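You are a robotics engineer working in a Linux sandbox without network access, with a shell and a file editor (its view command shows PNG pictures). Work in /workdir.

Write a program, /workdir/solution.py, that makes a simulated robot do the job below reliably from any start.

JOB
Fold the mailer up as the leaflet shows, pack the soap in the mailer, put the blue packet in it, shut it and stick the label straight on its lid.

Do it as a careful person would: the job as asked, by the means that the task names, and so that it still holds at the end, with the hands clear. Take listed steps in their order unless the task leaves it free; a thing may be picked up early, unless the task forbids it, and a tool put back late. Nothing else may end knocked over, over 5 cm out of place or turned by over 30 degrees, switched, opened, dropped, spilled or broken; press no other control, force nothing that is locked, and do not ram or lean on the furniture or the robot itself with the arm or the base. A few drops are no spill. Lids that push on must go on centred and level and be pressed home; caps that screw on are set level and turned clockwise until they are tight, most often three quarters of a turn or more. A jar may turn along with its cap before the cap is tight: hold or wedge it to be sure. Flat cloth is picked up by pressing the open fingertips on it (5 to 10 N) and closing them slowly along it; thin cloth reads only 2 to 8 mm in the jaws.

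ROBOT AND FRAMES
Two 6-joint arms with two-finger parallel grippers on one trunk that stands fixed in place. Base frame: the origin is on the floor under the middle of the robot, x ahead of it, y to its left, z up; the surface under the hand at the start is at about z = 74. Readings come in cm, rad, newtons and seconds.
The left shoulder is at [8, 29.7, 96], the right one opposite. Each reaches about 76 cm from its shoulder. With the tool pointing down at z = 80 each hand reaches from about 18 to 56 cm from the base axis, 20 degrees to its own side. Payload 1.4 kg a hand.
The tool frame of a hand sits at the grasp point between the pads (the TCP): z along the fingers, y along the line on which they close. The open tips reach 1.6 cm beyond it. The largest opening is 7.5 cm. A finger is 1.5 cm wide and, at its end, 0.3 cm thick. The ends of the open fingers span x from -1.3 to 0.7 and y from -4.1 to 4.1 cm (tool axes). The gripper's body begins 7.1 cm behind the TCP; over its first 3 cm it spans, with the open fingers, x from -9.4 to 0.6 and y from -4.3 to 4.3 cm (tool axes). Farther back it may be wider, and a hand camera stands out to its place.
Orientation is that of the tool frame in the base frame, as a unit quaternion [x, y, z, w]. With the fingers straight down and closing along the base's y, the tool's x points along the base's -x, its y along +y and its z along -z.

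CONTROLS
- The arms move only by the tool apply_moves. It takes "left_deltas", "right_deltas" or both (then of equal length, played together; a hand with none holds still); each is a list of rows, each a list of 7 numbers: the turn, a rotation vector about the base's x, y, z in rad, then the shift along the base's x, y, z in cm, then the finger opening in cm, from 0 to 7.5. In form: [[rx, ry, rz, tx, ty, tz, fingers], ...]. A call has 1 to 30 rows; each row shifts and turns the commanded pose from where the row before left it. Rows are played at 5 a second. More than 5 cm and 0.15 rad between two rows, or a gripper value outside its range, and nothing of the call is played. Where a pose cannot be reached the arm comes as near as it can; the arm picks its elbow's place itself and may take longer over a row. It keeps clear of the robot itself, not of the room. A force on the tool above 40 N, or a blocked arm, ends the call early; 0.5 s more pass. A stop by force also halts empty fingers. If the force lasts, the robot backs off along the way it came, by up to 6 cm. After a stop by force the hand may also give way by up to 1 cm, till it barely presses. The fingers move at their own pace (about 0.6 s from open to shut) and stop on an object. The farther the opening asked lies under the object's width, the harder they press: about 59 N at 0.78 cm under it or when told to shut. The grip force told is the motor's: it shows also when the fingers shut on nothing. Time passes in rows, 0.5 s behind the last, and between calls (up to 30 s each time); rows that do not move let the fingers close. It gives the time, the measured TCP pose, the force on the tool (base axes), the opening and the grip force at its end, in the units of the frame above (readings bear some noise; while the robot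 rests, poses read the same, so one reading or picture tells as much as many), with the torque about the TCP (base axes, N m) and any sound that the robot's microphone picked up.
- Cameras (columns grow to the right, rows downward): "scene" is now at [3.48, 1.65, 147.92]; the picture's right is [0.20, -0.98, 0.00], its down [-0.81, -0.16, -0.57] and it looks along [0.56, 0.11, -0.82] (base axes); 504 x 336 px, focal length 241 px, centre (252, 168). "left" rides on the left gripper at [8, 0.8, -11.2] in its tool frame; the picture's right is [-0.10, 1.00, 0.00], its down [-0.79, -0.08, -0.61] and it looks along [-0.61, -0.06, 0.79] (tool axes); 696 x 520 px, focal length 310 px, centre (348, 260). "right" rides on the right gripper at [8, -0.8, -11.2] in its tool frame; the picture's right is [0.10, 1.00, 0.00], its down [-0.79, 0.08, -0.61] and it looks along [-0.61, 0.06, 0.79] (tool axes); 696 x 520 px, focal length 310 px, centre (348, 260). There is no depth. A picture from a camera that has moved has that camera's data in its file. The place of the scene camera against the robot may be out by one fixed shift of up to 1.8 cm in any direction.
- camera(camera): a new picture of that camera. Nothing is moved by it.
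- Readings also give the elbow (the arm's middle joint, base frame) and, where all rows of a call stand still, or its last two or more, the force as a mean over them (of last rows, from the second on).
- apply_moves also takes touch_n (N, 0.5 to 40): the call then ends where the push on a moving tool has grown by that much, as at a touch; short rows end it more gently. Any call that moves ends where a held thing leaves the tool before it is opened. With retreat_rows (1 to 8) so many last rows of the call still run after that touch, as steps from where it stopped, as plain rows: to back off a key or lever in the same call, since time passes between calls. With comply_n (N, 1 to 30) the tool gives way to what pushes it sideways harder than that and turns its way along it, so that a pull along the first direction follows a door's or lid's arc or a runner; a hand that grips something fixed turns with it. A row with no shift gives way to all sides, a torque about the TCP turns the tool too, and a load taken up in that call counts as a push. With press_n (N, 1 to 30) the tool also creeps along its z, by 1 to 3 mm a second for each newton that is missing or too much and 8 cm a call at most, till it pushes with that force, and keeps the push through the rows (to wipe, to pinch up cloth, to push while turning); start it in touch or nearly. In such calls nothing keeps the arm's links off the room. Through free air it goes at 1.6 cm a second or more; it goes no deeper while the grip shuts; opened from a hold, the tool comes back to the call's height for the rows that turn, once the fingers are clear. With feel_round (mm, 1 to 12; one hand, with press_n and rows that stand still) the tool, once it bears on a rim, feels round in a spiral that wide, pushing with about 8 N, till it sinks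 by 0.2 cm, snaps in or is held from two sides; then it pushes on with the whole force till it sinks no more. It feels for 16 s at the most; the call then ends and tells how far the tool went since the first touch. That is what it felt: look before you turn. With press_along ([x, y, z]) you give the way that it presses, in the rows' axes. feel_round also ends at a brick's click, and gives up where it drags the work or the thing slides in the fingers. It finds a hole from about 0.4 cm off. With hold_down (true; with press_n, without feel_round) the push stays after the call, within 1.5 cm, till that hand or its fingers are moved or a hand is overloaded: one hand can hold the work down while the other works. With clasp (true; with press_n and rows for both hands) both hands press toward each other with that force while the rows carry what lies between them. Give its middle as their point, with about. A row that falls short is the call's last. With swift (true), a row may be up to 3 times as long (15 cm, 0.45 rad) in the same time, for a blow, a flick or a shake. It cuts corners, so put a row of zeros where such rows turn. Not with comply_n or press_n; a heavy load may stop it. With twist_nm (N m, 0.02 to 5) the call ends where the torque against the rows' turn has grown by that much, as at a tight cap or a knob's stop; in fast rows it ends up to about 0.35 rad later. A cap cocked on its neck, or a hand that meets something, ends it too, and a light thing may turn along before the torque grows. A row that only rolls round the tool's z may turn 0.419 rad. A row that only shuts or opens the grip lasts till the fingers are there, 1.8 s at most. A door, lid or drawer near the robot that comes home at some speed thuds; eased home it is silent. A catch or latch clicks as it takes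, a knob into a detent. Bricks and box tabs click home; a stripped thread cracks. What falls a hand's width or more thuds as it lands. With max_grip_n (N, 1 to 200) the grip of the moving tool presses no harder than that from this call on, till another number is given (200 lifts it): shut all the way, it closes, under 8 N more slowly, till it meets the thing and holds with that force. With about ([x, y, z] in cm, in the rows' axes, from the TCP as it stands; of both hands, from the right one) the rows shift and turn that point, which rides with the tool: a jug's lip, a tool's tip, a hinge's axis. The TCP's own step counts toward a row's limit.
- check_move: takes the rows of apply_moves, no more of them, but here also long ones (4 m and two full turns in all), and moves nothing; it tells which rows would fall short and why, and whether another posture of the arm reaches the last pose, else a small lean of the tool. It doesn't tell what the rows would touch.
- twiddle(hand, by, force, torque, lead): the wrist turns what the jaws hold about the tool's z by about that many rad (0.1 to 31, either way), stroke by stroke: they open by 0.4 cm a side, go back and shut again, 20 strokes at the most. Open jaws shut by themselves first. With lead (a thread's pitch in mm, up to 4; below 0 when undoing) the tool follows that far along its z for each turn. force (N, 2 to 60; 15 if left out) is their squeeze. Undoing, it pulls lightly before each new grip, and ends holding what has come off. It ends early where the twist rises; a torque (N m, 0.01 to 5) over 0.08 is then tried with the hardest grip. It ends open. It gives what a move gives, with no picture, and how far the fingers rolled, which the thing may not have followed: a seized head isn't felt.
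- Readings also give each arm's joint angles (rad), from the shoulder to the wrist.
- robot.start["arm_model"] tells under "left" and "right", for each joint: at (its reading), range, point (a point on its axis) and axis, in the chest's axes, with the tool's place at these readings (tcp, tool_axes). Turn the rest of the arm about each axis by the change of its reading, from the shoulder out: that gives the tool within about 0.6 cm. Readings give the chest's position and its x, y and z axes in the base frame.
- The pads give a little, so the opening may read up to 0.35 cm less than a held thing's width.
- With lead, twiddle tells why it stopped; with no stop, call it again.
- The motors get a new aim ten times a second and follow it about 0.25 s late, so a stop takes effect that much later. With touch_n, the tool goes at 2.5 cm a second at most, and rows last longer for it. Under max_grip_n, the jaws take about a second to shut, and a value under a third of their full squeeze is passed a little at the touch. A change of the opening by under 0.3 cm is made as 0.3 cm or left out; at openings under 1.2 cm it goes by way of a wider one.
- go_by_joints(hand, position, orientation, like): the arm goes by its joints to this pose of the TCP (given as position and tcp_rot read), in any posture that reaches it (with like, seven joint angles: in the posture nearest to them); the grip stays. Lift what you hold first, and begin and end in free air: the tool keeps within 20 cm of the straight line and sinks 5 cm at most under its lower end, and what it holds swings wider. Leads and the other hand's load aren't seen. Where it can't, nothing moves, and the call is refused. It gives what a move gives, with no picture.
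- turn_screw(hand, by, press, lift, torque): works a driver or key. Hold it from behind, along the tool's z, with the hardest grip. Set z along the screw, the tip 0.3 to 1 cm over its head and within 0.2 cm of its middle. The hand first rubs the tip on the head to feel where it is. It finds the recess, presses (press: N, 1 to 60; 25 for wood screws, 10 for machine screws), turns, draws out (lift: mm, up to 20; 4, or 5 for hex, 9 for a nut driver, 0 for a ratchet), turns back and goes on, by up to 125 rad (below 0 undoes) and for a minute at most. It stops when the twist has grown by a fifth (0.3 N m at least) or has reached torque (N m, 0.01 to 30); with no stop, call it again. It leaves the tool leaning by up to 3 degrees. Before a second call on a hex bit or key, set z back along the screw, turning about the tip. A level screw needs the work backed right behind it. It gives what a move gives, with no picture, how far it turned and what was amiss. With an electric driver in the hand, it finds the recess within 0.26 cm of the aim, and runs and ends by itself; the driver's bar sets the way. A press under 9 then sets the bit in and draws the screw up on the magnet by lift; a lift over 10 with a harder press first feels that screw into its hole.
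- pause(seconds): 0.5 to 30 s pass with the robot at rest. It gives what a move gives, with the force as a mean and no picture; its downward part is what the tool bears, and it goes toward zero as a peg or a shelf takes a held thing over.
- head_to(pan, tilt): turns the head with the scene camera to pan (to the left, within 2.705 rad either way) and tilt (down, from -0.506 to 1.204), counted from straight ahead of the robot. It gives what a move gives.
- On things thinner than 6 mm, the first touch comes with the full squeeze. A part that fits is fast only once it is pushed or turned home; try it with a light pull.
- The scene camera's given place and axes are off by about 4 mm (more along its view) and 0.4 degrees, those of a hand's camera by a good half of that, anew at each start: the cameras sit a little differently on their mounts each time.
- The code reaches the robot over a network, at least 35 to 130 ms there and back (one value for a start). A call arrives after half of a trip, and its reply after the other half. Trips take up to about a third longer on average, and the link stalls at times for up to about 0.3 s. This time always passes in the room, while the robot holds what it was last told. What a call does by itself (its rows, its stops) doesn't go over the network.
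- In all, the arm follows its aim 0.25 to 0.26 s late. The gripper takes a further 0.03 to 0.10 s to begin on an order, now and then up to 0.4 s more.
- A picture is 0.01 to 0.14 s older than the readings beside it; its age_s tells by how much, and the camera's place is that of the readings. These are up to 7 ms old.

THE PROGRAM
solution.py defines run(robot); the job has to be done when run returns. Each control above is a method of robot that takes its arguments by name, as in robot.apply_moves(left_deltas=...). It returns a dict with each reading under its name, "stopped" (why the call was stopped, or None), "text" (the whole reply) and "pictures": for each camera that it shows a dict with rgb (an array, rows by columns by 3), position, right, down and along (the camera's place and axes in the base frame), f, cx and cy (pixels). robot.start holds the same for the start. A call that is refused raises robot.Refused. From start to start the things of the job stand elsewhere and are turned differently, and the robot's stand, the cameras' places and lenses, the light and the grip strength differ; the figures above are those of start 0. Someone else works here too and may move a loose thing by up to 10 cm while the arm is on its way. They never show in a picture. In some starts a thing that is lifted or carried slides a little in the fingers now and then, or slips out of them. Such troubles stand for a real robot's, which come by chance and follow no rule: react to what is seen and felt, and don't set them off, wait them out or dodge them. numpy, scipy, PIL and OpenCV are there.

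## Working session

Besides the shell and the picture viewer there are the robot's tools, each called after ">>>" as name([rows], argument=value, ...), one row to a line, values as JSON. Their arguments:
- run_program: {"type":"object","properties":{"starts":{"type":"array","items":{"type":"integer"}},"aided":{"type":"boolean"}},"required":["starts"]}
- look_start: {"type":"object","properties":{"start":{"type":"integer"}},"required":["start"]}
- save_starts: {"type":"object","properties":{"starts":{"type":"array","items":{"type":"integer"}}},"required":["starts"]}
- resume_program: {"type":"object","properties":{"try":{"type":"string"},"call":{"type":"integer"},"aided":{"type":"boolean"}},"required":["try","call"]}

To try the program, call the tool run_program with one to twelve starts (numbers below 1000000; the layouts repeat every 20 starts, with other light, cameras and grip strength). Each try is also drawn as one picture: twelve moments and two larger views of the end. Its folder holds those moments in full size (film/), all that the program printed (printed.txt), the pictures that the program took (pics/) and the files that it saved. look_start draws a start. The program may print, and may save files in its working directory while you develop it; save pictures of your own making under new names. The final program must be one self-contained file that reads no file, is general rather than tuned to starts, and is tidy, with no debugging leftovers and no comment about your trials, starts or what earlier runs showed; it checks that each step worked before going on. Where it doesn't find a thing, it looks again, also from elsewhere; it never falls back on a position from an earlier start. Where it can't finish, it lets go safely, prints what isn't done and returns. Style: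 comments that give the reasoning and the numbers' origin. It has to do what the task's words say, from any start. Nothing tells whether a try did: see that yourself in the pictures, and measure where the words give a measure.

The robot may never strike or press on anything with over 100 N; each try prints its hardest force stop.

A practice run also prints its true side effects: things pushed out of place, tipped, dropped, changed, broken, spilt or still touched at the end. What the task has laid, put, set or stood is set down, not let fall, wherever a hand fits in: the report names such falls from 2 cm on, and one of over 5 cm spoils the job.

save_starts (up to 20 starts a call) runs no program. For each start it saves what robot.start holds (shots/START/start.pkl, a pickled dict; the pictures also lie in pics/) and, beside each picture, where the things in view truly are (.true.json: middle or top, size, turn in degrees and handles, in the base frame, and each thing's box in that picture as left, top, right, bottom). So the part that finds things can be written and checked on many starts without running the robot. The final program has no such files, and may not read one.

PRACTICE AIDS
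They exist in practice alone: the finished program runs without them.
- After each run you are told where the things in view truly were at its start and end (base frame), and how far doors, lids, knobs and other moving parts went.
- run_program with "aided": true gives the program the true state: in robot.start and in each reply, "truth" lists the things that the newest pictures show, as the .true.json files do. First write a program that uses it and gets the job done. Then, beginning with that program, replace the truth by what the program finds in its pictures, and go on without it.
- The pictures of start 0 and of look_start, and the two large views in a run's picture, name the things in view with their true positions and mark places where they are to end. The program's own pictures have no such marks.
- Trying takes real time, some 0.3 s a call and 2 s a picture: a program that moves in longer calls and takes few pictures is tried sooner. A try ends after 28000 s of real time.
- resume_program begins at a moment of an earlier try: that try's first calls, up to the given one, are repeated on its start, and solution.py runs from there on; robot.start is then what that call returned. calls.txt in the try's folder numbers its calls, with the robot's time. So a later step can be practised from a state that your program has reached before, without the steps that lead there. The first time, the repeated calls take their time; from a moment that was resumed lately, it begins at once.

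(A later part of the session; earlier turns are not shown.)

>>> resume_program(try="082_start113", call=43, aided=true)

```text
start 113: the program ran to its end; ended at 276 s after 88 calls; force stops 0; side effects: none; picture: runs/087_start113/film.png
truly, at the start (base frame, cm): mailer middle [37.9, 12.6, 74.1], turned -71.0 degrees; soap middle [28.6, 44.7, 74.9], turned -161.0 degrees; mailer inside top [38.2, 12.8, 74.3], turned -71.0 degrees; blue packet middle [45.7, 39.8, 74.8], turned -179.0 degrees; label middle [32.6, -28.8, 81.5], turned -79.0 degrees; label feeder middle [37.1, -27.9, 77.7], turned -79.0 degrees; mailer left wall top middle [32.9, 26.8, 74.1], turned to -0.0 degrees (shut 90.0, open 0.0); mailer left inner wall middle [31.9, 29.5, 74.1], turned to -0.0 degrees (shut 90.0, open 0.0); mailer left outer wall middle [33.9, 23.9, 74.1], turned to -0.0 degrees (shut 90.0, open 0.0); mailer left front ear middle [26.9, 20.7, 74.1], turned to -0.0 degrees (shut 90.0, open 0.0); mailer left back ear middle [41.4, 25.7, 74.1], turned to 0.0 degrees (shut 90.0, open 0.0); mailer front wall middle [30.5, 10.1, 74.1], turned to 0.0 degrees (shut 90.0, open 0.0); mailer back wall middle [45.2, 15.2, 74.1], turned to -0.0 degrees (shut 90.0, open 0.0); mailer left lid wing middle [49.2, 27.3, 74.1], turned to 0.0 degrees (shut 90.0, open 0.0); mailer lid middle [52.4, 17.7, 74.1], turned to -0.0 degrees (shut 90.0, open 0.0); bottle cap middle [38.7, -65.5, 75.1], turned 90.0 degrees
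truly, at the end (base frame, cm): mailer middle [33.0, 6.0, 74.2], turned -98.0 degrees; mailer inside top [33.4, 5.9, 74.3], turned -98.0 degrees; blue packet middle [45.7, 39.8, 74.8], turned -179.0 degrees; label middle [32.6, -28.8, 81.5], turned -79.0 degrees; mailer right inner wall middle [30.5, -11.8, 74.1], turned to 0.3 degrees (shut 90.0, open 0.0); mailer right wall top middle [30.9, -8.9, 74.2], turned to -0.3 degrees (shut 90.0, open 0.0); mailer right outer wall middle [31.3, -5.9, 74.2], turned to 0.0 degrees (shut 90.0, open 0.0); mailer right front ear middle [26.1, -4.4, 76.6], turned to -1.2 degrees (shut 90.0, open 0.0); mailer left lid wing middle [40.5, 15.1, 84.5], turned to 0.0 degrees (shut 90.0, open 0.0); mailer right back ear middle [36.9, -5.9, 76.6], turned to -1.1 degrees (shut 90.0, open 0.0); mailer tuck flap middle [39.7, 5.0, 91.6], turned to -1.1 degrees (shut 90.0, open 0.0); mailer lid middle [39.1, 5.1, 84.4], turned to 4.0 degrees (shut 90.0, open 0.0); mailer right lid wing middle [37.8, -4.9, 84.5], turned to -0.7 degrees (shut 90.0, open 0.0); mailer left back ear middle [40.0, 16.3, 76.6], turned to -1.1 degrees (shut 90.0, open 0.0); mailer back wall middle [38.4, 5.2, 76.8], turned to 82.2 degrees (shut 90.0, open 0.0); mailer front wall middle [27.6, 6.7, 76.8], turned to 84.4 degrees (shut 90.0, open 0.0)
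truly, parts that move: mailer left wall top turns from 90 (shut) to 0 (open) degrees: -0 at the start, -0 to -0 on the way, 0 at the end; mailer left inner wall turns from 90 (shut) to 0 (open) degrees: -0 at the start, -0 to -0 on the way, 0 at the end; mailer left outer wall turns from 90 (shut) to 0 (open) degrees: -0 at the start, -0 to 1.2 on the way, 0.8 at the end; mailer left front ear turns from 90 (shut) to 0 (open) degrees: -0 at the start, -12 to -0 on the way, -1.2 at the end; mailer left back ear turns from 90 (shut) to 0 (open) degrees: 0 at the start, -8.4 to 0 on the way, -1.1 at the end; mailer front wall turns from 90 (shut) to 0 (open) degrees: 0 at the start, 0 to 142.1 on the way, 84.4 at the end; mailer back wall turns from 90 (shut) to 0 (open) degrees: -0 at the start, -0 to 121.7 on the way, 82.2 at the end; mailer left lid wing turns from 90 (shut) to 0 (open) degrees: 0 at the start, 0 to 0 on the way, 0 at the end
```

```bash
cd /workdir && grep -E "scoop_lid:(7|9|1)|TEXT|TROUBLE|press|DONE|fold_back:1|lift_off" runs/087_start113/log.txt | cut -c1-150
```

```text
114 hold:11 press R |
115 hold:11 press R |
116 hold:11 press R |
117 hold:11 press R e0.0,-0.0,0.4 F0,-1,4 |
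118 hold:11 press R e-0.0,-0.0,0.5 F-0,-2,7 |
119 hold:11 press R e-0.0,-0.0,0.6 F1,0,10 |
126 scoop_lid:7 press R F0,-0,7 |
128 scoop_lid:7 press R e-0.0,-0.0,0.6 F0,-0,13 |
129 scoop_lid:7 press R e-0.0,-0.0,0.8 F1,-1,17 |
130 scoop_lid:7 press R e-0.1,-0.1,1.0 F2,-1,20 |
131 scoop_lid:7 press R e-0.1,-0.1,1.2 F2,-1,23 |
132 scoop_lid:7 press R e-0.1,-0.1,1.3 F2,-2,24 |
133 scoop_lid:7 press R e-0.1,-0.1,1.4 F2,-2,25 |
134 scoop_lid:7 press R e-0.2,-0.1,1.5 F3,-2,27 |
135 scoop_lid:7 press R e-0.3,-0.2,1.5 F3,-2,28 |
138 scoop_lid:10 follow L e-1.1,1.3,0.1 F-3,5,4 |
141 scoop_lid:10 follow L e-0.8,1.2,-0.5 |
148 scoop_lid:10 follow L e-0.5,0.6,-0.7 |
   TEXT the right forearm leant on something, up to 4 N
153 scoop_lid:11 move L e1.1,1.4,-0.6 F3,8,-2 | tuck=-5 back=66 lid=10 wing+=-6
158 scoop_lid:12 move L | back=28 tuck=-1 lid=0
   SEE scoop_lid:13 85s x=34.3(+0.6) y=5.3(-0.4) yaw=-62(-0.5) back=28(-1) mis=0.002 0s |
160 lift_lid:15 lift_off R | wing+=-1
180 fold_front:18 lift_off L |
DONE x=33.0 y=6.1 yaw=-98.0 back=28 front=84
247 hold:11 press R |
248 hold:11 press R F-1,-1,13 |
249 hold:11 press R e-0.2,-0.0,0.5 F1,-2,18 |
250 hold:11 press R e-0.2,-0.1,0.7 F1,-2,22 |
251 hold:11 press R e-0.2,-0.1,0.7 F1,-3,26 |
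   SEE fold_back:10 125s x=33.7(+0.7) y=5.6(-0.4) yaw=-99(-0.5) front=75(-10) back=26 mis=0.000 0s |
260 fold_back:12 move L F2,-0,5 | lid=17 be+=-4 be-=-3
270 fold_back:13 wait | lid=14 be+=-8 be-=-8
274 fold_back:14 move L | be+=-1 lid=4 be-=-1 back=82
   SEE fold_back:16 130s x=33.6(+0.6) y=5.6(-0.4) yaw=-98(-0.3) front=75(-10) back=84(+2) mis=0.000 0s |
276 fold_back:17 lift_off R |
DONE x=33.0 y=6.1 yaw=-98.0 back=82 front=84 lid=4
```

```bash
cd /workdir && ls && ls dev dev/lib && wc -l dev/lib/*.py && cat dev/mk.sh
```

```text
dev
pics
runs
shots
solution.py
start0
tab.py
v
dev:
cal1.pkl
dbg.py
dbg_054.py
dry
dry.py
ed.py
kin.py
lay.py
lg
lib
lib_054
lib_057
lib_058
lib_060
lib_062
lib_074
lib_082
mk.sh
o.py
off.py
old
resee.py
rs
sheet.py
sm
t1.py
t2.py
t3.py
t4.py
t5.py
t6.py
t7.py
t9.py
vv.py
vw.py
x1.py
x2.py
x3.py
x4.py
x_054.py

dev/lib:
a_geom.py
b_mailer.py
c_vision.py
d_room.py
d_things.py
e_rig.py
f_tray.py
g_pack.py
h_main.py
   220 dev/lib/a_geom.py
    94 dev/lib/b_mailer.py
   273 dev/lib/c_vision.py
    80 dev/lib/d_room.py
   109 dev/lib/d_things.py
   486 dev/lib/e_rig.py
   592 dev/lib/f_tray.py
   403 dev/lib/g_pack.py
   186 dev/lib/h_main.py
  2443 total
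#!/bin/bash
# mk.sh ["python lines appended"]
cd /workdir; cat dev/lib/*.py dev/dbg.py > solution.py; for l in "$@"; do echo "$l" >> solution.py; done; python3 -c "import solution"
```

```bash
cd /workdir && cat dev/lib/f_tray.py
```

```text
# --------------------------------------------------------------------------- folding the tray
# A crease springs back to about 0.6 of the angle at which it has been held for some seconds. So
# each flap is folded to about 140 degrees, and then stands nearly square.

MIDDLE = np.array([0.0, 3.84, 0.0])     # of the smallest circle round the flat blank
WALLS = ("front", "back")


def arc(x, crease, radius, angle, toward=1):
    """A point of a wall that is folded by angle about its crease at y = crease."""
    a = np.radians(angle)
    return x, crease + toward * radius * np.cos(a), CARD / 2 + radius * np.sin(a)


def keyed(key, table):
    """Interpolate the columns of a table whose first column is the key."""
    keys, *columns = np.array(table, float).T
    return [np.interp(key, keys, column) for column in columns]


def pressing(frame, points, gap=0.0):
    """(cost, pose) options for pressing on card at these points.

    Pitched by 12 degrees, the hand has its wrist over the fingertips and does not give way.
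    """
    tilts = [(0, 12), (0, 19), (0, 6), (0, 26)] + ([] if gap else [(7, 12), (-7, 12)])
    return [(0.04 * np.hypot(lean, pitch - 12) + 0.15 * k, frame @ hand(x, y, CARD, yaw, lean, pitch, gap, TOE)[0])
            for k, (x, y) in enumerate(points) for yaw in range(-180, 180, 15) for lean, pitch in tilts]


def hold(rig, arm, points, gaps, force, beside=(), lid_angles=(), height=3.0):
    """Pin the blank to the table at one of the points, clear of the other hand and of the lid.

    The wider the fingers' gap, the better they keep the blank from turning.
    """
    options = [(1.5 * cost + 0.3 * (max(gaps) - gap), [(T, gap)])
               for gap in gaps for cost, T in pressing(rig.mailer.frame, points, gap)]
    states = [rig.mailer.changed(dict(back=angle, rock=0)) for angle in lid_angles]
    (T, gap), = rig.choose(arm, options, states, placed(rig.mailer.frame, rig.other(arm), beside))
    rig.travel(arm, shift(z=height) @ T, gap)
    rig.go(arm, shift(z=0.3) @ T, speed=6)
    rig.press(arm, force)
    rig.expect(dict(rock=0))


def blank_way(rig, goal):
    """Rows of (x, y, yaw) of the blank's middle that take it to goal past the feeder and the clutter."""
    start, end = (np.r_[at(F, MIDDLE)[:2], yaw_of(F)] for F in (rig.mailer.frame, goal))
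    edge = at(inv(rig.mailer.frame), rig.mailer.balls()[:, :3])
    fixed = [block for name, block in rig.blocks.items() if name not in GOODS]
    ways = []
    for spin in np.array([0, 360, -360]) + wrap(end[2] - start[2]):
        last = np.r_[end[:2], start[2] + spin]
        ways.append([start, last])
        for x in range(-8, 9, 4):           # or by way of a place with room to turn
            for y in range(-12, 17, 4):
                pivot = end[:2] + [x, y]
                ways.append([start, np.r_[pivot, start[2]], np.r_[pivot, last[2]], last])
    best = (np.inf, None)
    for way in ways:
        legs = np.linalg.norm(np.diff(way, axis=0) * [1, 1, 0.2], axis=1)
        if legs.sum() < best[0]:
            rows = np.vstack([np.linspace(a, b, int(leg / 1.5) + 2)[1:] for a, b, leg in zip(way, way[1:], legs)])
            points = np.vstack([at(blank_frame(row), edge) for row in rows])
            room = min(block.gaps(as_balls(points)).min() for block in fixed)
            cost = legs.sum() + 20 * max(1.5 - room, 0)
            if cost < best[0]:
                best = (cost, np.vstack([start, rows]))
    return best[1]


def blank_frame(row):
    return on_table(*row) @ shift(*-MIDDLE)


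def slide_blank(rig, goal):
    """Slide and turn the blank to goal, under a fingertip of each hand."""
    for _ in range(15):
        off = inv(goal) @ rig.mailer.frame
        if np.linalg.norm(at(off, MIDDLE) - MIDDLE) < 1.5 and abs(yaw_of(off)) < 5:
            return
        rows = blank_way(rig, goal)
        rows = rows[:max(np.count_nonzero(np.abs(rows[:, 2] - rows[0, 2]) < 55), 2)]
        while not drag(rig, rows):
            if len(rows) == 2:
                raise Failed("the blank is out of reach")
            rows = rows[:2 * len(rows) // 3]
    raise Failed("the blank does not follow the hands")


# A pressed panel rubs on the table at its corners, so only the small ones follow a fingertip round a turn.
SMALL_PANELS = np.array([(end * x, y, 0) for end in (1, -1)
                         for x, y in ((11, -7.5), (12, 0), (17.5, 0), (11, 7.5), (10, 16))])
BETWEEN_WALLS = np.array([(x, 0, 0) for x in (-17.5, -12, -2, 2, 12, 17.5)])


def leading(way):
    """Aim ahead of each waypoint by what the soft wrist trails as it drags: up to 2.4 cm."""
    steps = np.diff([at(T, FINGERTIP) for T, _ in way], axis=0)
    lags = np.interp(np.cumsum(np.linalg.norm(steps, axis=1)), [0, 0.6, 4.3], [0, 1.2, 2.4])
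    return [moved(shift(*lag * unit(step)), grip) for grip, step, lag in zip(way[1:], steps, lags)]


def drag(rig, rows):
    """One stroke along these rows, if the hands can make it."""
    frames = [blank_frame(rows[k]) for k in np.unique(np.linspace(0, len(rows) - 1, 7).round().astype(int))]
    mailers = [rig.mailer.moved(frame) for frame in frames]
    midway = blend(frames[0], frames[-1], 0.5)
    ways, points = {}, SMALL_PANELS if rig.mailer["front"] < 45 else BETWEEN_WALLS
    for arm in rig.arms:
        handy = 38, rows[:, 1].mean() + 13 * arm.side, TABLE
        nearest = points[np.argsort(np.linalg.norm(at(midway, points) - handy, axis=1))[:3], :2]
        options = [(cost, [(shift(z=0.3) @ frame @ T, 0) for frame in frames]) for cost, T in pressing(np.eye(4), nearest)]
        try:
            ways[arm] = rig.choose(arm, [(cost, way[:1] + leading(way)) for cost, way in options],
                                   mailers, ways.get(rig.left, ()))
        except Failed:
            return False
        points = points[np.linalg.norm(at(frames[0], points) - ways[arm][0][0][:3, 3], axis=1) > 18]
    for arm in rig.arms:
        rig.travel(arm, shift(z=2.7) @ ways[arm][0][0], 0)
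        rig.engage(arm)
    if alike(rig.see().frame, frames[0], 1, 3):         # else it has been moved meanwhile
        rig.follow({arm: way[:1] for arm, way in ways.items()})
        rig.follow({arm: [STAY] * 5 + way[1:] + [STAY] for arm, way in ways.items()}, 4,
                   press_n=5, press_along=[0, 0, -1])
        rig.follow({arm: [(shift(z=3) @ arm.here, 0)] for arm in rig.arms})
        rig.see(guesses=[mailer.state for mailer in mailers[::-3]])
    for arm in rig.arms:
        arm.command, arm.anchor = arm.reading.copy(), None
    return True


def scoop(out, z, yaw=4, lean=12, pitch=0):
    """The heel of the outer fingertip, this far out from the flat tuck flap's side edge."""
    return hand(7.72 + out, 22.9, z, yaw, lean, pitch, 5, HEEL, 1)


# Aimed 2.1 cm into that edge, the heel presses it with about 5 N and stays 0.4 cm under its aim.
# Friction takes the edge up about 0.4 cm: enough to dip the toe, swing it underneath and lean.
SCOOPING = [(-2.1, 0.7), (-2.1, 1.0, 2, 12, 18), (-1.5, 1.3, -12, 25, 25), (-1, 1.45, -8, 42, 30)]


def under_tuck(angle, out=-0.8):
    """That finger under the edge, with the whole lid raised by angle. It turns to face the rising lid."""
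    yaw, pitch = keyed(angle, [(20, -8, 30), (70, 12, 20)])
    return hand(*arc(7.72 + out, WALL_Y, 16.3, angle), yaw, 42, pitch, 5, TOE, 1, 1.5)


RAISING = [under_tuck(angle) for angle in range(14, 81, 11)]
BENT = 18       # a lid bent up this far can rock the front edge high enough for a finger to pass under


def scoop_lid(rig, arm):
    rig.engage(arm)
    # The fingertip has to skim the table, so feel where that is.
    rig.move(arm, [scoop(0.7, 3), scoop(0.7, 0.6)])
    rig.settle(arm, placed(arm.anchor, arm, [scoop(0.7, 0.6)])[0][0])
    rig.feel(arm, shift(z=-1.3) @ arm.aim, 4, 0.7)
    table = arm.anchor @ shift(z=rig.fingertip(arm, HEEL, 1)[2])
    rig.press(rig.other(arm), 30)       # anew, for a stop ends the other hand's push too
    # It leaves the table slowly: only then does its push pass from the table to the edge.
    for rows, speed in ([(0.7, -0.3), (0.7, -0.3), (-2.1, -0.3)], 1.5), (SCOOPING[:1], 0.5), (SCOOPING[1:], 3.5):
        rig.follow({arm: placed(table, arm, [scoop(*row) for row in rows]) + [STAY]}, speed)
    rig.move(arm, RAISING + [STAY] * 4)
    rig.move(arm, RAISING[:0:-1] + [under_tuck(24, 2.5), under_tuck(30, 4)])
    rig.see(["back"], [dict(back=24), dict(back=3)])


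def lift_lid(rig):
    """Nothing of the flat blank can be gripped: first bend its whole lid up off the table."""
    left, right = rig.arms
    if rig.mailer["back"] > BENT:
        return
    slide_blank(rig, rig.sites["lift"])
    rig.approach(left, scoop(0.7, 3))
    rig.engage(left)
    hold(rig, right, [(3, 0.5), (5, 0)], [7], 12, [scoop(*row) for row in SCOOPING] + RAISING, [65])
    pinned = rig.see().frame
    for _ in range(3):
        scoop_lid(rig, left)
        if rig.mailer["back"] > BENT or not alike(rig.mailer.frame, pinned, 2, 5):
            break
    left.anchor = None
    rig.lift_off(right, 6)
    if rig.mailer["back"] <= BENT:
        raise Failed("the lid did not come up")


def under_front(rock, depth, gap, out, lean):
    """The lower finger reaching under the front wall's edge, with the blank rocked back."""
    grip = hand(*arc(4.5, WALL_Y, 15.55, rock, -1), 90, lean + min(rock - 24, 0), 35, gap, 0, -1, depth / 0.82)
    return moved(shift(0.7 * depth, -out), grip)


def front_grip(angle, gap=0, radius=2.6, x=5.0, pitch=30):
    """The fingers astride the front wall, which is folded by angle."""
    return hand(*arc(x, -WALL_Y, radius, angle, -1), 90, angle - 90, pitch, gap)


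def see_walls(rig):
    """Look at the blank, which lies on its floor or has rocked back onto its bent lid."""
    return rig.see([*WALLS, "rock"], [dict(front=front, rock=rock) for front in (rig.mailer["front"], 30)
                                      for rock in (0, rig.mailer["back"])])


def fold_front(rig):
    """Pressing the bent lid flat rocks the front wall off the table; pinch it and fold it over."""
    left, right = rig.arms
    if see_walls(rig)["front"] > 60:
        return
    lift_lid(rig)
    bend = rig.mailer["back"]
    rig.approach(right, under_front(bend, -2, 4, 1.2, -10))
    rig.engage(right)
    (T, _), = rig.choose(left, [(cost, [(T, 0)]) for cost, T in pressing(rig.mailer.frame, [(-4, 17)])],
                         [rig.mailer.changed(dict(back=0, rock=0))], [(right.here, 4)])
    rig.travel(left, shift(*(8 * UP - rig.mailer.frame[:3, 1])) @ T, 0)
    rig.go(left, shift(z=0.3) @ T, speed=6)
    rig.engage(left)
    rig.expect(dict(rock=bend))
    rock = rig.see(["back", "rock"])["rock"]
    rig.engage(right)
    rig.move(right, [under_front(rock, 0.8, 4, 1.2, -10), under_front(rock, 2.7, 3.8, 0.2, -20)])
    rig.lift_off(left, 9)
    rig.approach(left, hand(22, 12, 12, 0, 20, 15))
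    rig.pinch(right, 25, "front wall")

    def grip(angle, radius, gap=0):
        return front_grip(angle, gap, radius, 4.5, 35)

    right.anchor = right.anchor @ shift(y=1.5)
    rig.move(right, [grip(70, 4.2), grip(90, 4.2)])
    rig.mailer = rig.mailer.moved(right.anchor).changed(dict(front=86, rock=0))
    rig.carry(right, grip(90, 4.2), rig.sites["walls"])
    # With the crease set down on the table, the floor lies against it and the wall folds.
    rig.feel(right, shift(z=-2.7) @ right.aim, 5, 1.5)
    radius = rig.fingertip(right)[2] - CARD / 2
    rig.move(right, [grip(angle, radius) for angle in (102, 110, 122, 130, 138, 146)])
    rig.wait(10)
    rig.move(right, [grip(angle, radius) for angle in (130, 110, 88)])
    rig.move(right, [(None, 6.5), STAY])        # wide, for the lid's weight rocks the blank back again
    rig.move(right, [grip(92, 11, 6.5)])
    right.anchor = None
    if see_walls(rig)["front"] <= 60:
        raise Failed("the front wall did not stay up")


def behind_lid(angle, x=5.5):
    """The shut fingers under the lid and back wall, which are folded as one by angle."""
    radius, lean, pitch = (np.interp(angle, *keys) for keys in (
        ([100, 130], [15.6, 11]), ([30, 130], [48, 8]), ([30, 80], [15, 0])))
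    return hand(*arc(x, WALL_Y, radius, angle), 0, lean, pitch, 0, TOE)


BESIDE_LID = [hand(x, 22, z, 0, 48, 15, 0, TOE) for x, z in ((11, 4), (9.5, 2), (5.5, 2))]


def fold_back(rig):
    left, right = rig.arms
    if not alike(see_walls(rig).frame, rig.sites["walls"], 3, 8):
        slide_blank(rig, rig.sites["walls"])
    if rig.mailer["back"] > 72:
        return
    rig.approach(left, BESIDE_LID[0])
    rig.engage(left)
    hold(rig, right, [(17.5, 0), (17.5, -1.5)], [4.5, 2.5], 25, [behind_lid(angle) for angle in (60, 90, 120, 148)],
         range(60, 141, 10), 3 + 0.12 * rig.mailer["rock"])
    rig.see(WALLS)
    rig.engage(left)
    rig.move(left, BESIDE_LID + [behind_lid(angle) for angle in range(28, 149, 10)], 8)
    rig.wait(10)
    rig.move(left, [behind_lid(angle) for angle in range(140, 55, -10)], 8)
    left.anchor = None
    rig.see(WALLS, [dict(back=82), dict(back=55), {}])
    rig.lift_off(right)
    if not alike(rig.mailer.frame, rig.sites["walls"], 3, 8):
        raise Failed("the blank slid away under the hand")
    if rig.mailer["back"] < 72:
        raise Failed("the back wall did not stay up")


def take_front(rig, arm):
    for _ in range(2):
        frame = rig.see(loose_creases(rig)).frame
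        above, astride = rig.choose(arm, [          # near the trunk, the hand has to lean away from it
            (0.08 * lean, placed(frame @ shift(y=-0.5 - 0.07 * lean), arm,
                                 [front_grip(90 + lean, 5, radius) for radius in (7.5, 2.6)])) for lean in (0, 6, 12)])
        rig.travel(arm, *above)
    rig.engage(arm)
    rig.go(arm, *astride, speed=6)
    rig.pinch(arm, 25, "front wall")


def hold_front(rig, arm, angle, site):
    """Take the mailer to a site by its front wall, and hold it down there."""
    if arm.anchor is None:
        take_front(rig, arm)
    rig.move(arm, [front_grip(angle)])
    rig.carry(arm, front_grip(angle), site)
    rig.move(arm, [moved(shift(z=-0.3), front_grip(angle))])
    rig.expect(dict(front=angle))


def leave_front(rig, arm, angle):
    rig.move(arm, [front_grip(angle), front_grip(angle, 3)])
    rig.move(arm, [front_grip(angle, 3, 8)])
    arm.anchor = None


def fetch(rig, site):
    """Have the right hand bring the folded tray to a site, unless it lies there."""
    if not alike(rig.see().frame, site, 1.5, 6):
        hold_front(rig, rig.right, 90, site)
        leave_front(rig, rig.right, 90)


def loose_creases(rig):
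    """The creases that stand wherever they have sprung back to. A locked side holds the walls square."""
    return () if rig.mailer["inner+"] > 89 else WALLS


def pushing(panel, angles, point, attitude):
    """The shut fingers against a panel's outer face, their tip over a point of the flat blank."""
    P = folded(angles)[panel]
    T = hand(*at(P, [*point, 0]), *attitude)[0]
    balls = HAND_BALLS[HAND_BALLS[:, 4] != 0]
    p = at(inv(P) @ T, balls[:, :3])
    normals, offsets = PANEL_SIDES[panel]
    over = (p[:, :2] @ normals.T - offsets).max(1) < 0.5 * balls[:, 3]
    return shift(*-P[:3, 2] * np.max((p[:, 2] + balls[:, 3])[over], initial=0)) @ T, 0


# For each flap: where to push it, from which side the hand comes, and rows of (flap's angle, yaw,
# lean, pitch) that keep the hand clear of the lid and of the other hand. The ears are pushed low:
# higher up, the push would tip their wall and not fold them.
PUSHES = {
    "back ear+": ((13.0, 6.5), (3, 0, 2.5), [(-15, 10, 42, 0), (0, 10, 42, 0), (50, 3, 34, 29), (95, -4, 33, 32),
                                            (142, -4, 29, 39)]),
    "front ear+": ((13.0, -6.6), (3, 0, 2.5), [(-15, 34, 33, 21), (0, 34, 33, 21), (50, 33, 18, 21),
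                                              (95, 35, 10, 40), (142, 70, 10, 40)]),
    "wing+": ((11.6, 15.5), (3, 0, 1), [(-18, 95, 8, 42), (0, 95, 8, 42), (50, 95, -5, 42), (95, 95, -36, 42),
                                       (142, 85, -55, 42)]),
    "tuck": ((3, 24.1), (1, 0, 2.5), [(-10, 90, -35, 30), (36, 90, -35, 30), (80, 90, -12, 30),
                                      (142, 90, -30, 30)]),
}


def flap_way(flap, angles):
    """The fingers' way to a flap and round with it, with the other creases at these angles."""
    point, side, attitudes = PUSHES[flap]
    creases = {name: angles.get(name, 0) for name in (*WALLS, "lid")}
    way = [pushing(flap, {**creases, flap: angle}, point, keyed(angle, attitudes))
           for angle in (attitudes[0][0], *range(0, 150, 18))]
    return [moved(shift(*side), way[0])] + way


def fold_flap(rig, arm, flap, loose):
    """Fold an ear, a wing or the tuck flap, at this hand's end, while the other hand holds on."""
    name = flap.replace("+", arm.end)
    if rig.mailer[name] > 65:
        return
    rig.approach(arm, flap_way(flap, rig.mailer.state)[0])
    way = flap_way(flap, rig.see(loose).state)
    rig.engage(arm)
    rig.move(arm, way[:3], 7)
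    if "ear" in flap:
        rig.move(arm, way[3:], 7)
    elif not rig.push(arm, placed(arm.anchor, arm, way[3:])):       # a long crease holds the wrist back
        raise Failed(f"the {flap.strip('+')} does not give")
    rig.wait(6)
    rig.move(arm, way[:4:-1] + [moved(shift(*1.3 * np.array(PUSHES[flap][1])), way[5])], 8)
    arm.anchor = None
    # A front ear has only card behind it, however it stands; the side wall's click will vouch for it.
    angles = (84,) if "front" in flap else (84, 30, 0)
    if rig.see(loose, [{name: angle} for angle in angles])[name] < 65:
        raise Failed(f"the {flap.strip('+')} did not stay folded")


def fold_ears(rig, arm):
    """Fold in the two ears at this hand's end, while the other hand holds the front wall."""
    holder = rig.other(arm)
    hold_front(rig, holder, 84, rig.sites["ears" + arm.end])
    for ear in ("back ear+", "front ear+"):
        fold_flap(rig, arm, ear, ["back"])
    if arm is rig.left:         # else the holder stays for the side wall
        leave_front(rig, holder, 84)


def lid_grip(pitch, gap=0, out=0, back=90):
    """The fingers round the upright lid, coming from the side across the flat wing."""
    return moved(shift(y=WALL_Y) @ rx(back - 90), hand(6.3 + out, 0, 9.3 + 0.5 * out, 90, 0, pitch, gap))


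STEEP, LEVEL = 55, 72       # pitches of that grip: steep, it holds better but pinches the tuck flap too


def take_lid(rig, pitch):
    """Pinch the lid with the left hand, stand it upright and hold the mailer down by it."""
    left = rig.left
    for _ in range(2):
        back = rig.see(loose_creases(rig))["back"]
        rig.approach(left, lid_grip(pitch, 4, 7, back))
    rig.engage(left)
    rig.move(left, [lid_grip(pitch, 4, 0, back)], 8)
    rig.pinch(left, 40, "lid")
    rig.move(left, [lid_grip(pitch), moved(shift(z=-0.5), lid_grip(pitch))], 4)
    rig.expect(dict(back=90, lid=0))


def leave_lid(rig, pitch):
    rig.move(rig.left, [lid_grip(pitch), STAY, (None, 4), STAY, lid_grip(pitch, 4, 8)], 8)
    rig.left.anchor = None


# --------------------------------------------------------------------------- the double side walls
# A side has three creases: under its outer wall, under its narrow rim and under its inner wall.

LOCKED = (90, 81, 99)
SPRUNG = [(0, 0, 0), (25, 0, 0), (52, 0, 0), (52, 35, 10), (52, 55, 20), (52, 52, 64)]  # let go at any stage
HALF_ROLLED = (92, 60, 20)
TIPPED = 14                 # how far the mailer is tipped to get a finger under a flat side
# Rows of (sum of the three angles, the hand's lean, pitch and gap, how far out on the blank the
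# inner fingertip is, and how far under the card). At first the side's edge rests on that finger's
# back; later its tip pushes, and the hand opens so that the other comes down behind the outer wall.
ROLLING = [(0, 65, 3, 0, 17.9, 2.8), (60, 28, 9, 1, 18.2, 1.2), (90, 15, 13, 4.3, 18.5, 0.5),
           (110, 13, 15, 6.5, 18.7, 0.25), (150, 8, 18, 6.5, 19.1, 0.25), (200, 8, 22, 6.5, 19.1, 0.25),
           (245, 0, 24, 4.5, 19.1, 0.25)]


def side_creases(angles, end="+"):
    return {name + end: angle for name, angle in zip(("side", "rim", "inner"), angles)}


def under_side(angles, clear=0.0):
    """The inner finger under a side's far end."""
    lean, pitch, gap, out, under = keyed(sum(angles), ROLLING)
    return hand(*at(folded(side_creases(angles))["inner+"], [out, -2, -under - clear]), 0, lean, pitch, gap, 0, -1)


def tilt(angle, pivot):
    """Raises the +x end by angle about the line x = pivot."""
    return shift(x=pivot) @ ry(-angle) @ shift(x=-pivot)


def side_entry(angles, pivot):
    """The fingers' way in under the tipped mailer's side, low enough to pass however it sags."""
    low = moved(tilt(TIPPED, pivot), under_side(angles, 2.8))
    return drawn_back(low, 5.5), low


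def round_side(angle, gap):
    """The fingers round a side that has been rolled but is not locked, its outer wall at angle."""
    return moved(tilt(angle - 92, SIDE_X), hand(7.3, -2, 4, 0, 8, 22, gap))


def side_grip(gap, z=2.3):
    """The fingers astride a side's double wall."""
    return hand(9.0, -1.6, z, 0, 0, 24, gap)


def see_side(rig, arm, *likely):
    """The angles of the side at this hand's end."""
    mailer = rig.see(loose_creases(rig), [side_creases(angles, arm.end) for angles in (*likely, *SPRUNG, LOCKED)])
    return np.array([mailer[name] for name in side_creases(LOCKED, arm.end)])


def roll(rig, arm, angles, *stages):
    """Lead the side's far end on from these angles through the stages. Returns the last angles."""
    for stage in np.maximum(angles, stages):
        rig.move(arm, [under_side(between) for between in np.linspace(angles, stage, 7)[1:]])
        angles = stage
    return angles


def raise_side(rig, arm, angles, holding, pivot):
    """Stand a side's outer wall up and begin to roll the rest over. Returns its angles.

    The other hand tips the mailer about x = pivot, so that this one can get under the side.
    holding(k) is its grip, from k = 0 (tipped) to 1 (down again).
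    """
    holder = rig.other(arm)
    rolled = sum(angles) > 150      # a finger under its end would then push the outer wall outward
    entry = (drawn_back(round_side(angles[0], 7), 5), round_side(angles[0], 7)) if rolled else side_entry(angles, pivot)
    rig.approach(arm, entry[0])
    rig.see(loose_creases(rig))
    rig.engage(arm)
    if rolled:
        rig.move(holder, [holding(1)], 5)
        rig.move(arm, [*entry] + [round_side(angle, 4.8) for angle in np.linspace(angles[0], 92, 5)])
        return np.r_[92, angles[1:]]

    def together(k):
        return (moved(tilt(TIPPED * (1 - k), pivot), under_side(np.maximum(angles, (10 + 50 * k, 0, 0)))),
                moved(tilt(-TIPPED * (1 - k), -pivot), holding(k)))

    under, held = zip(*map(together, np.linspace(0, 1, 5)))
    rig.move(holder, held[:1], 5)
    rig.move(arm, [*entry, under[0]])
    rig.follow({arm: placed(arm.anchor, arm, under[1:]), holder: placed(holder.anchor, holder, held[1:])}, 6)
    if holder.gap < CARD / 2:
        raise Failed("the mailer slipped out of the fingers")
    angles = roll(rig, arm, np.maximum(angles, (60, 0, 0)), (92, 15, 12), HALF_ROLLED)
    if see_side(rig, arm, angles)[0] < 70:
        raise Failed("a side wall did not come up")
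    return angles


def lock_side(rig, arm, angles):
    """Roll the inner wall down, and squeeze the double wall until its tab clicks into the floor's slot.

    A hard squeeze drags the tab across the floor, but tilts the rim; under a light one the rim can
    settle, and a push down seats the tab.
    """
    heard = rig.clicks
    rig.engage(arm)
    roll(rig, arm, angles, (92, 92, 30), (92, 92, 65))
    for _ in range(4):
        for gap, z in ((3, 1.9), (2.2, 1.8), (1.2, 2.2)):
            if gap < arm.gap_command:
                rig.move(arm, [side_grip(gap, z), STAY], 3, max_grip_n=45)
        rig.move(arm, [side_grip(0)] + [STAY] * 8, 4, max_grip_n=7)
        if arm.gap < 2 * CARD:
            raise Failed("a side wall got away")
        for z in (1.8, 1.3, 0.8):
            if rig.clicks == heard:
                rig.move(arm, [side_grip(0, z), STAY], 2)
        rig.move(arm, [(None, 1.6)])
        rig.move(arm, [side_grip(1.6)], 4)
        if rig.clicks > heard:
            return
    # Let it spring open between the fingers, or it would cling to them.
    rig.move(arm, [round_side(92, 4.8), round_side(52, 4.8), round_side(52, 7), drawn_back(round_side(52, 7), 5)])
    rig.expect(side_creases(SPRUNG[-1], arm.end))
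    raise Failed("a side wall did not click into the floor")


def expect_locked(rig, arm):
    rig.expect(dict.fromkeys((*WALLS, "front ear" + arm.end, "back ear" + arm.end), 90))
    rig.expect(side_creases(LOCKED, arm.end))


def first_side(rig):
    left, right = rig.arms
    angles = see_side(rig, right)
    if tuple(angles) != LOCKED:
        hold_front(rig, left, 84, rig.sites["side+"])
        # Lifted, the mailer hangs from its front wall at 78 degrees. Set down, that wall is pressed
        # down and square; its ear then rubs on the outer wall and keeps it so.
        angles = raise_side(rig, right, angles,
                            lambda k: moved(tilt(1.5 * k, 20), front_grip(78 if k == 0 else 84 + 7 * k)), -20)
        rig.expect({"front": 90, **side_creases(angles)})
        leave_front(rig, left, 90)
        take_lid(rig, STEEP)        # while the back wall leans, its ear's corner stands in the rim's way
        lock_side(rig, right, angles)
        rig.pinch(right, 15, "side wall")
        leave_lid(rig, STEEP)
    expect_locked(rig, right)


def hold_side(rig):
    """Have the right hand pinch the locked right side, by which it can carry the mailer."""
    right = rig.right
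    if right.anchor is None:
        rig.approach(right, side_grip(4, 9))
        rig.see()
        rig.engage(right)
        rig.move(right, [side_grip(4, 9), side_grip(4)])
        rig.pinch(right, 15, "side wall")


def second_side(rig):
    left, right = rig.arms
    rig.approach(left, hand(22, -2, 16, 0, 25, 10))
    angles = see_side(rig, left)
    hold_side(rig)
    if tuple(angles) != LOCKED:
        rig.carry(right, side_grip(0), rig.sites["side-"])
        lock_side(rig, left, raise_side(rig, left, angles, lambda k: side_grip(0, 2.3 - 0.3 * k), -9.5))
        leave_side(rig, left)
    expect_locked(rig, left)
    rig.carry(right, side_grip(0), rig.sites["pack"])
    leave_side(rig, right)


def leave_side(rig, arm):
    rig.move(arm, [(None, 4)])
    rig.move(arm, [side_grip(4, 9)])
    arm.anchor = None
    rig.rest(arm)
```

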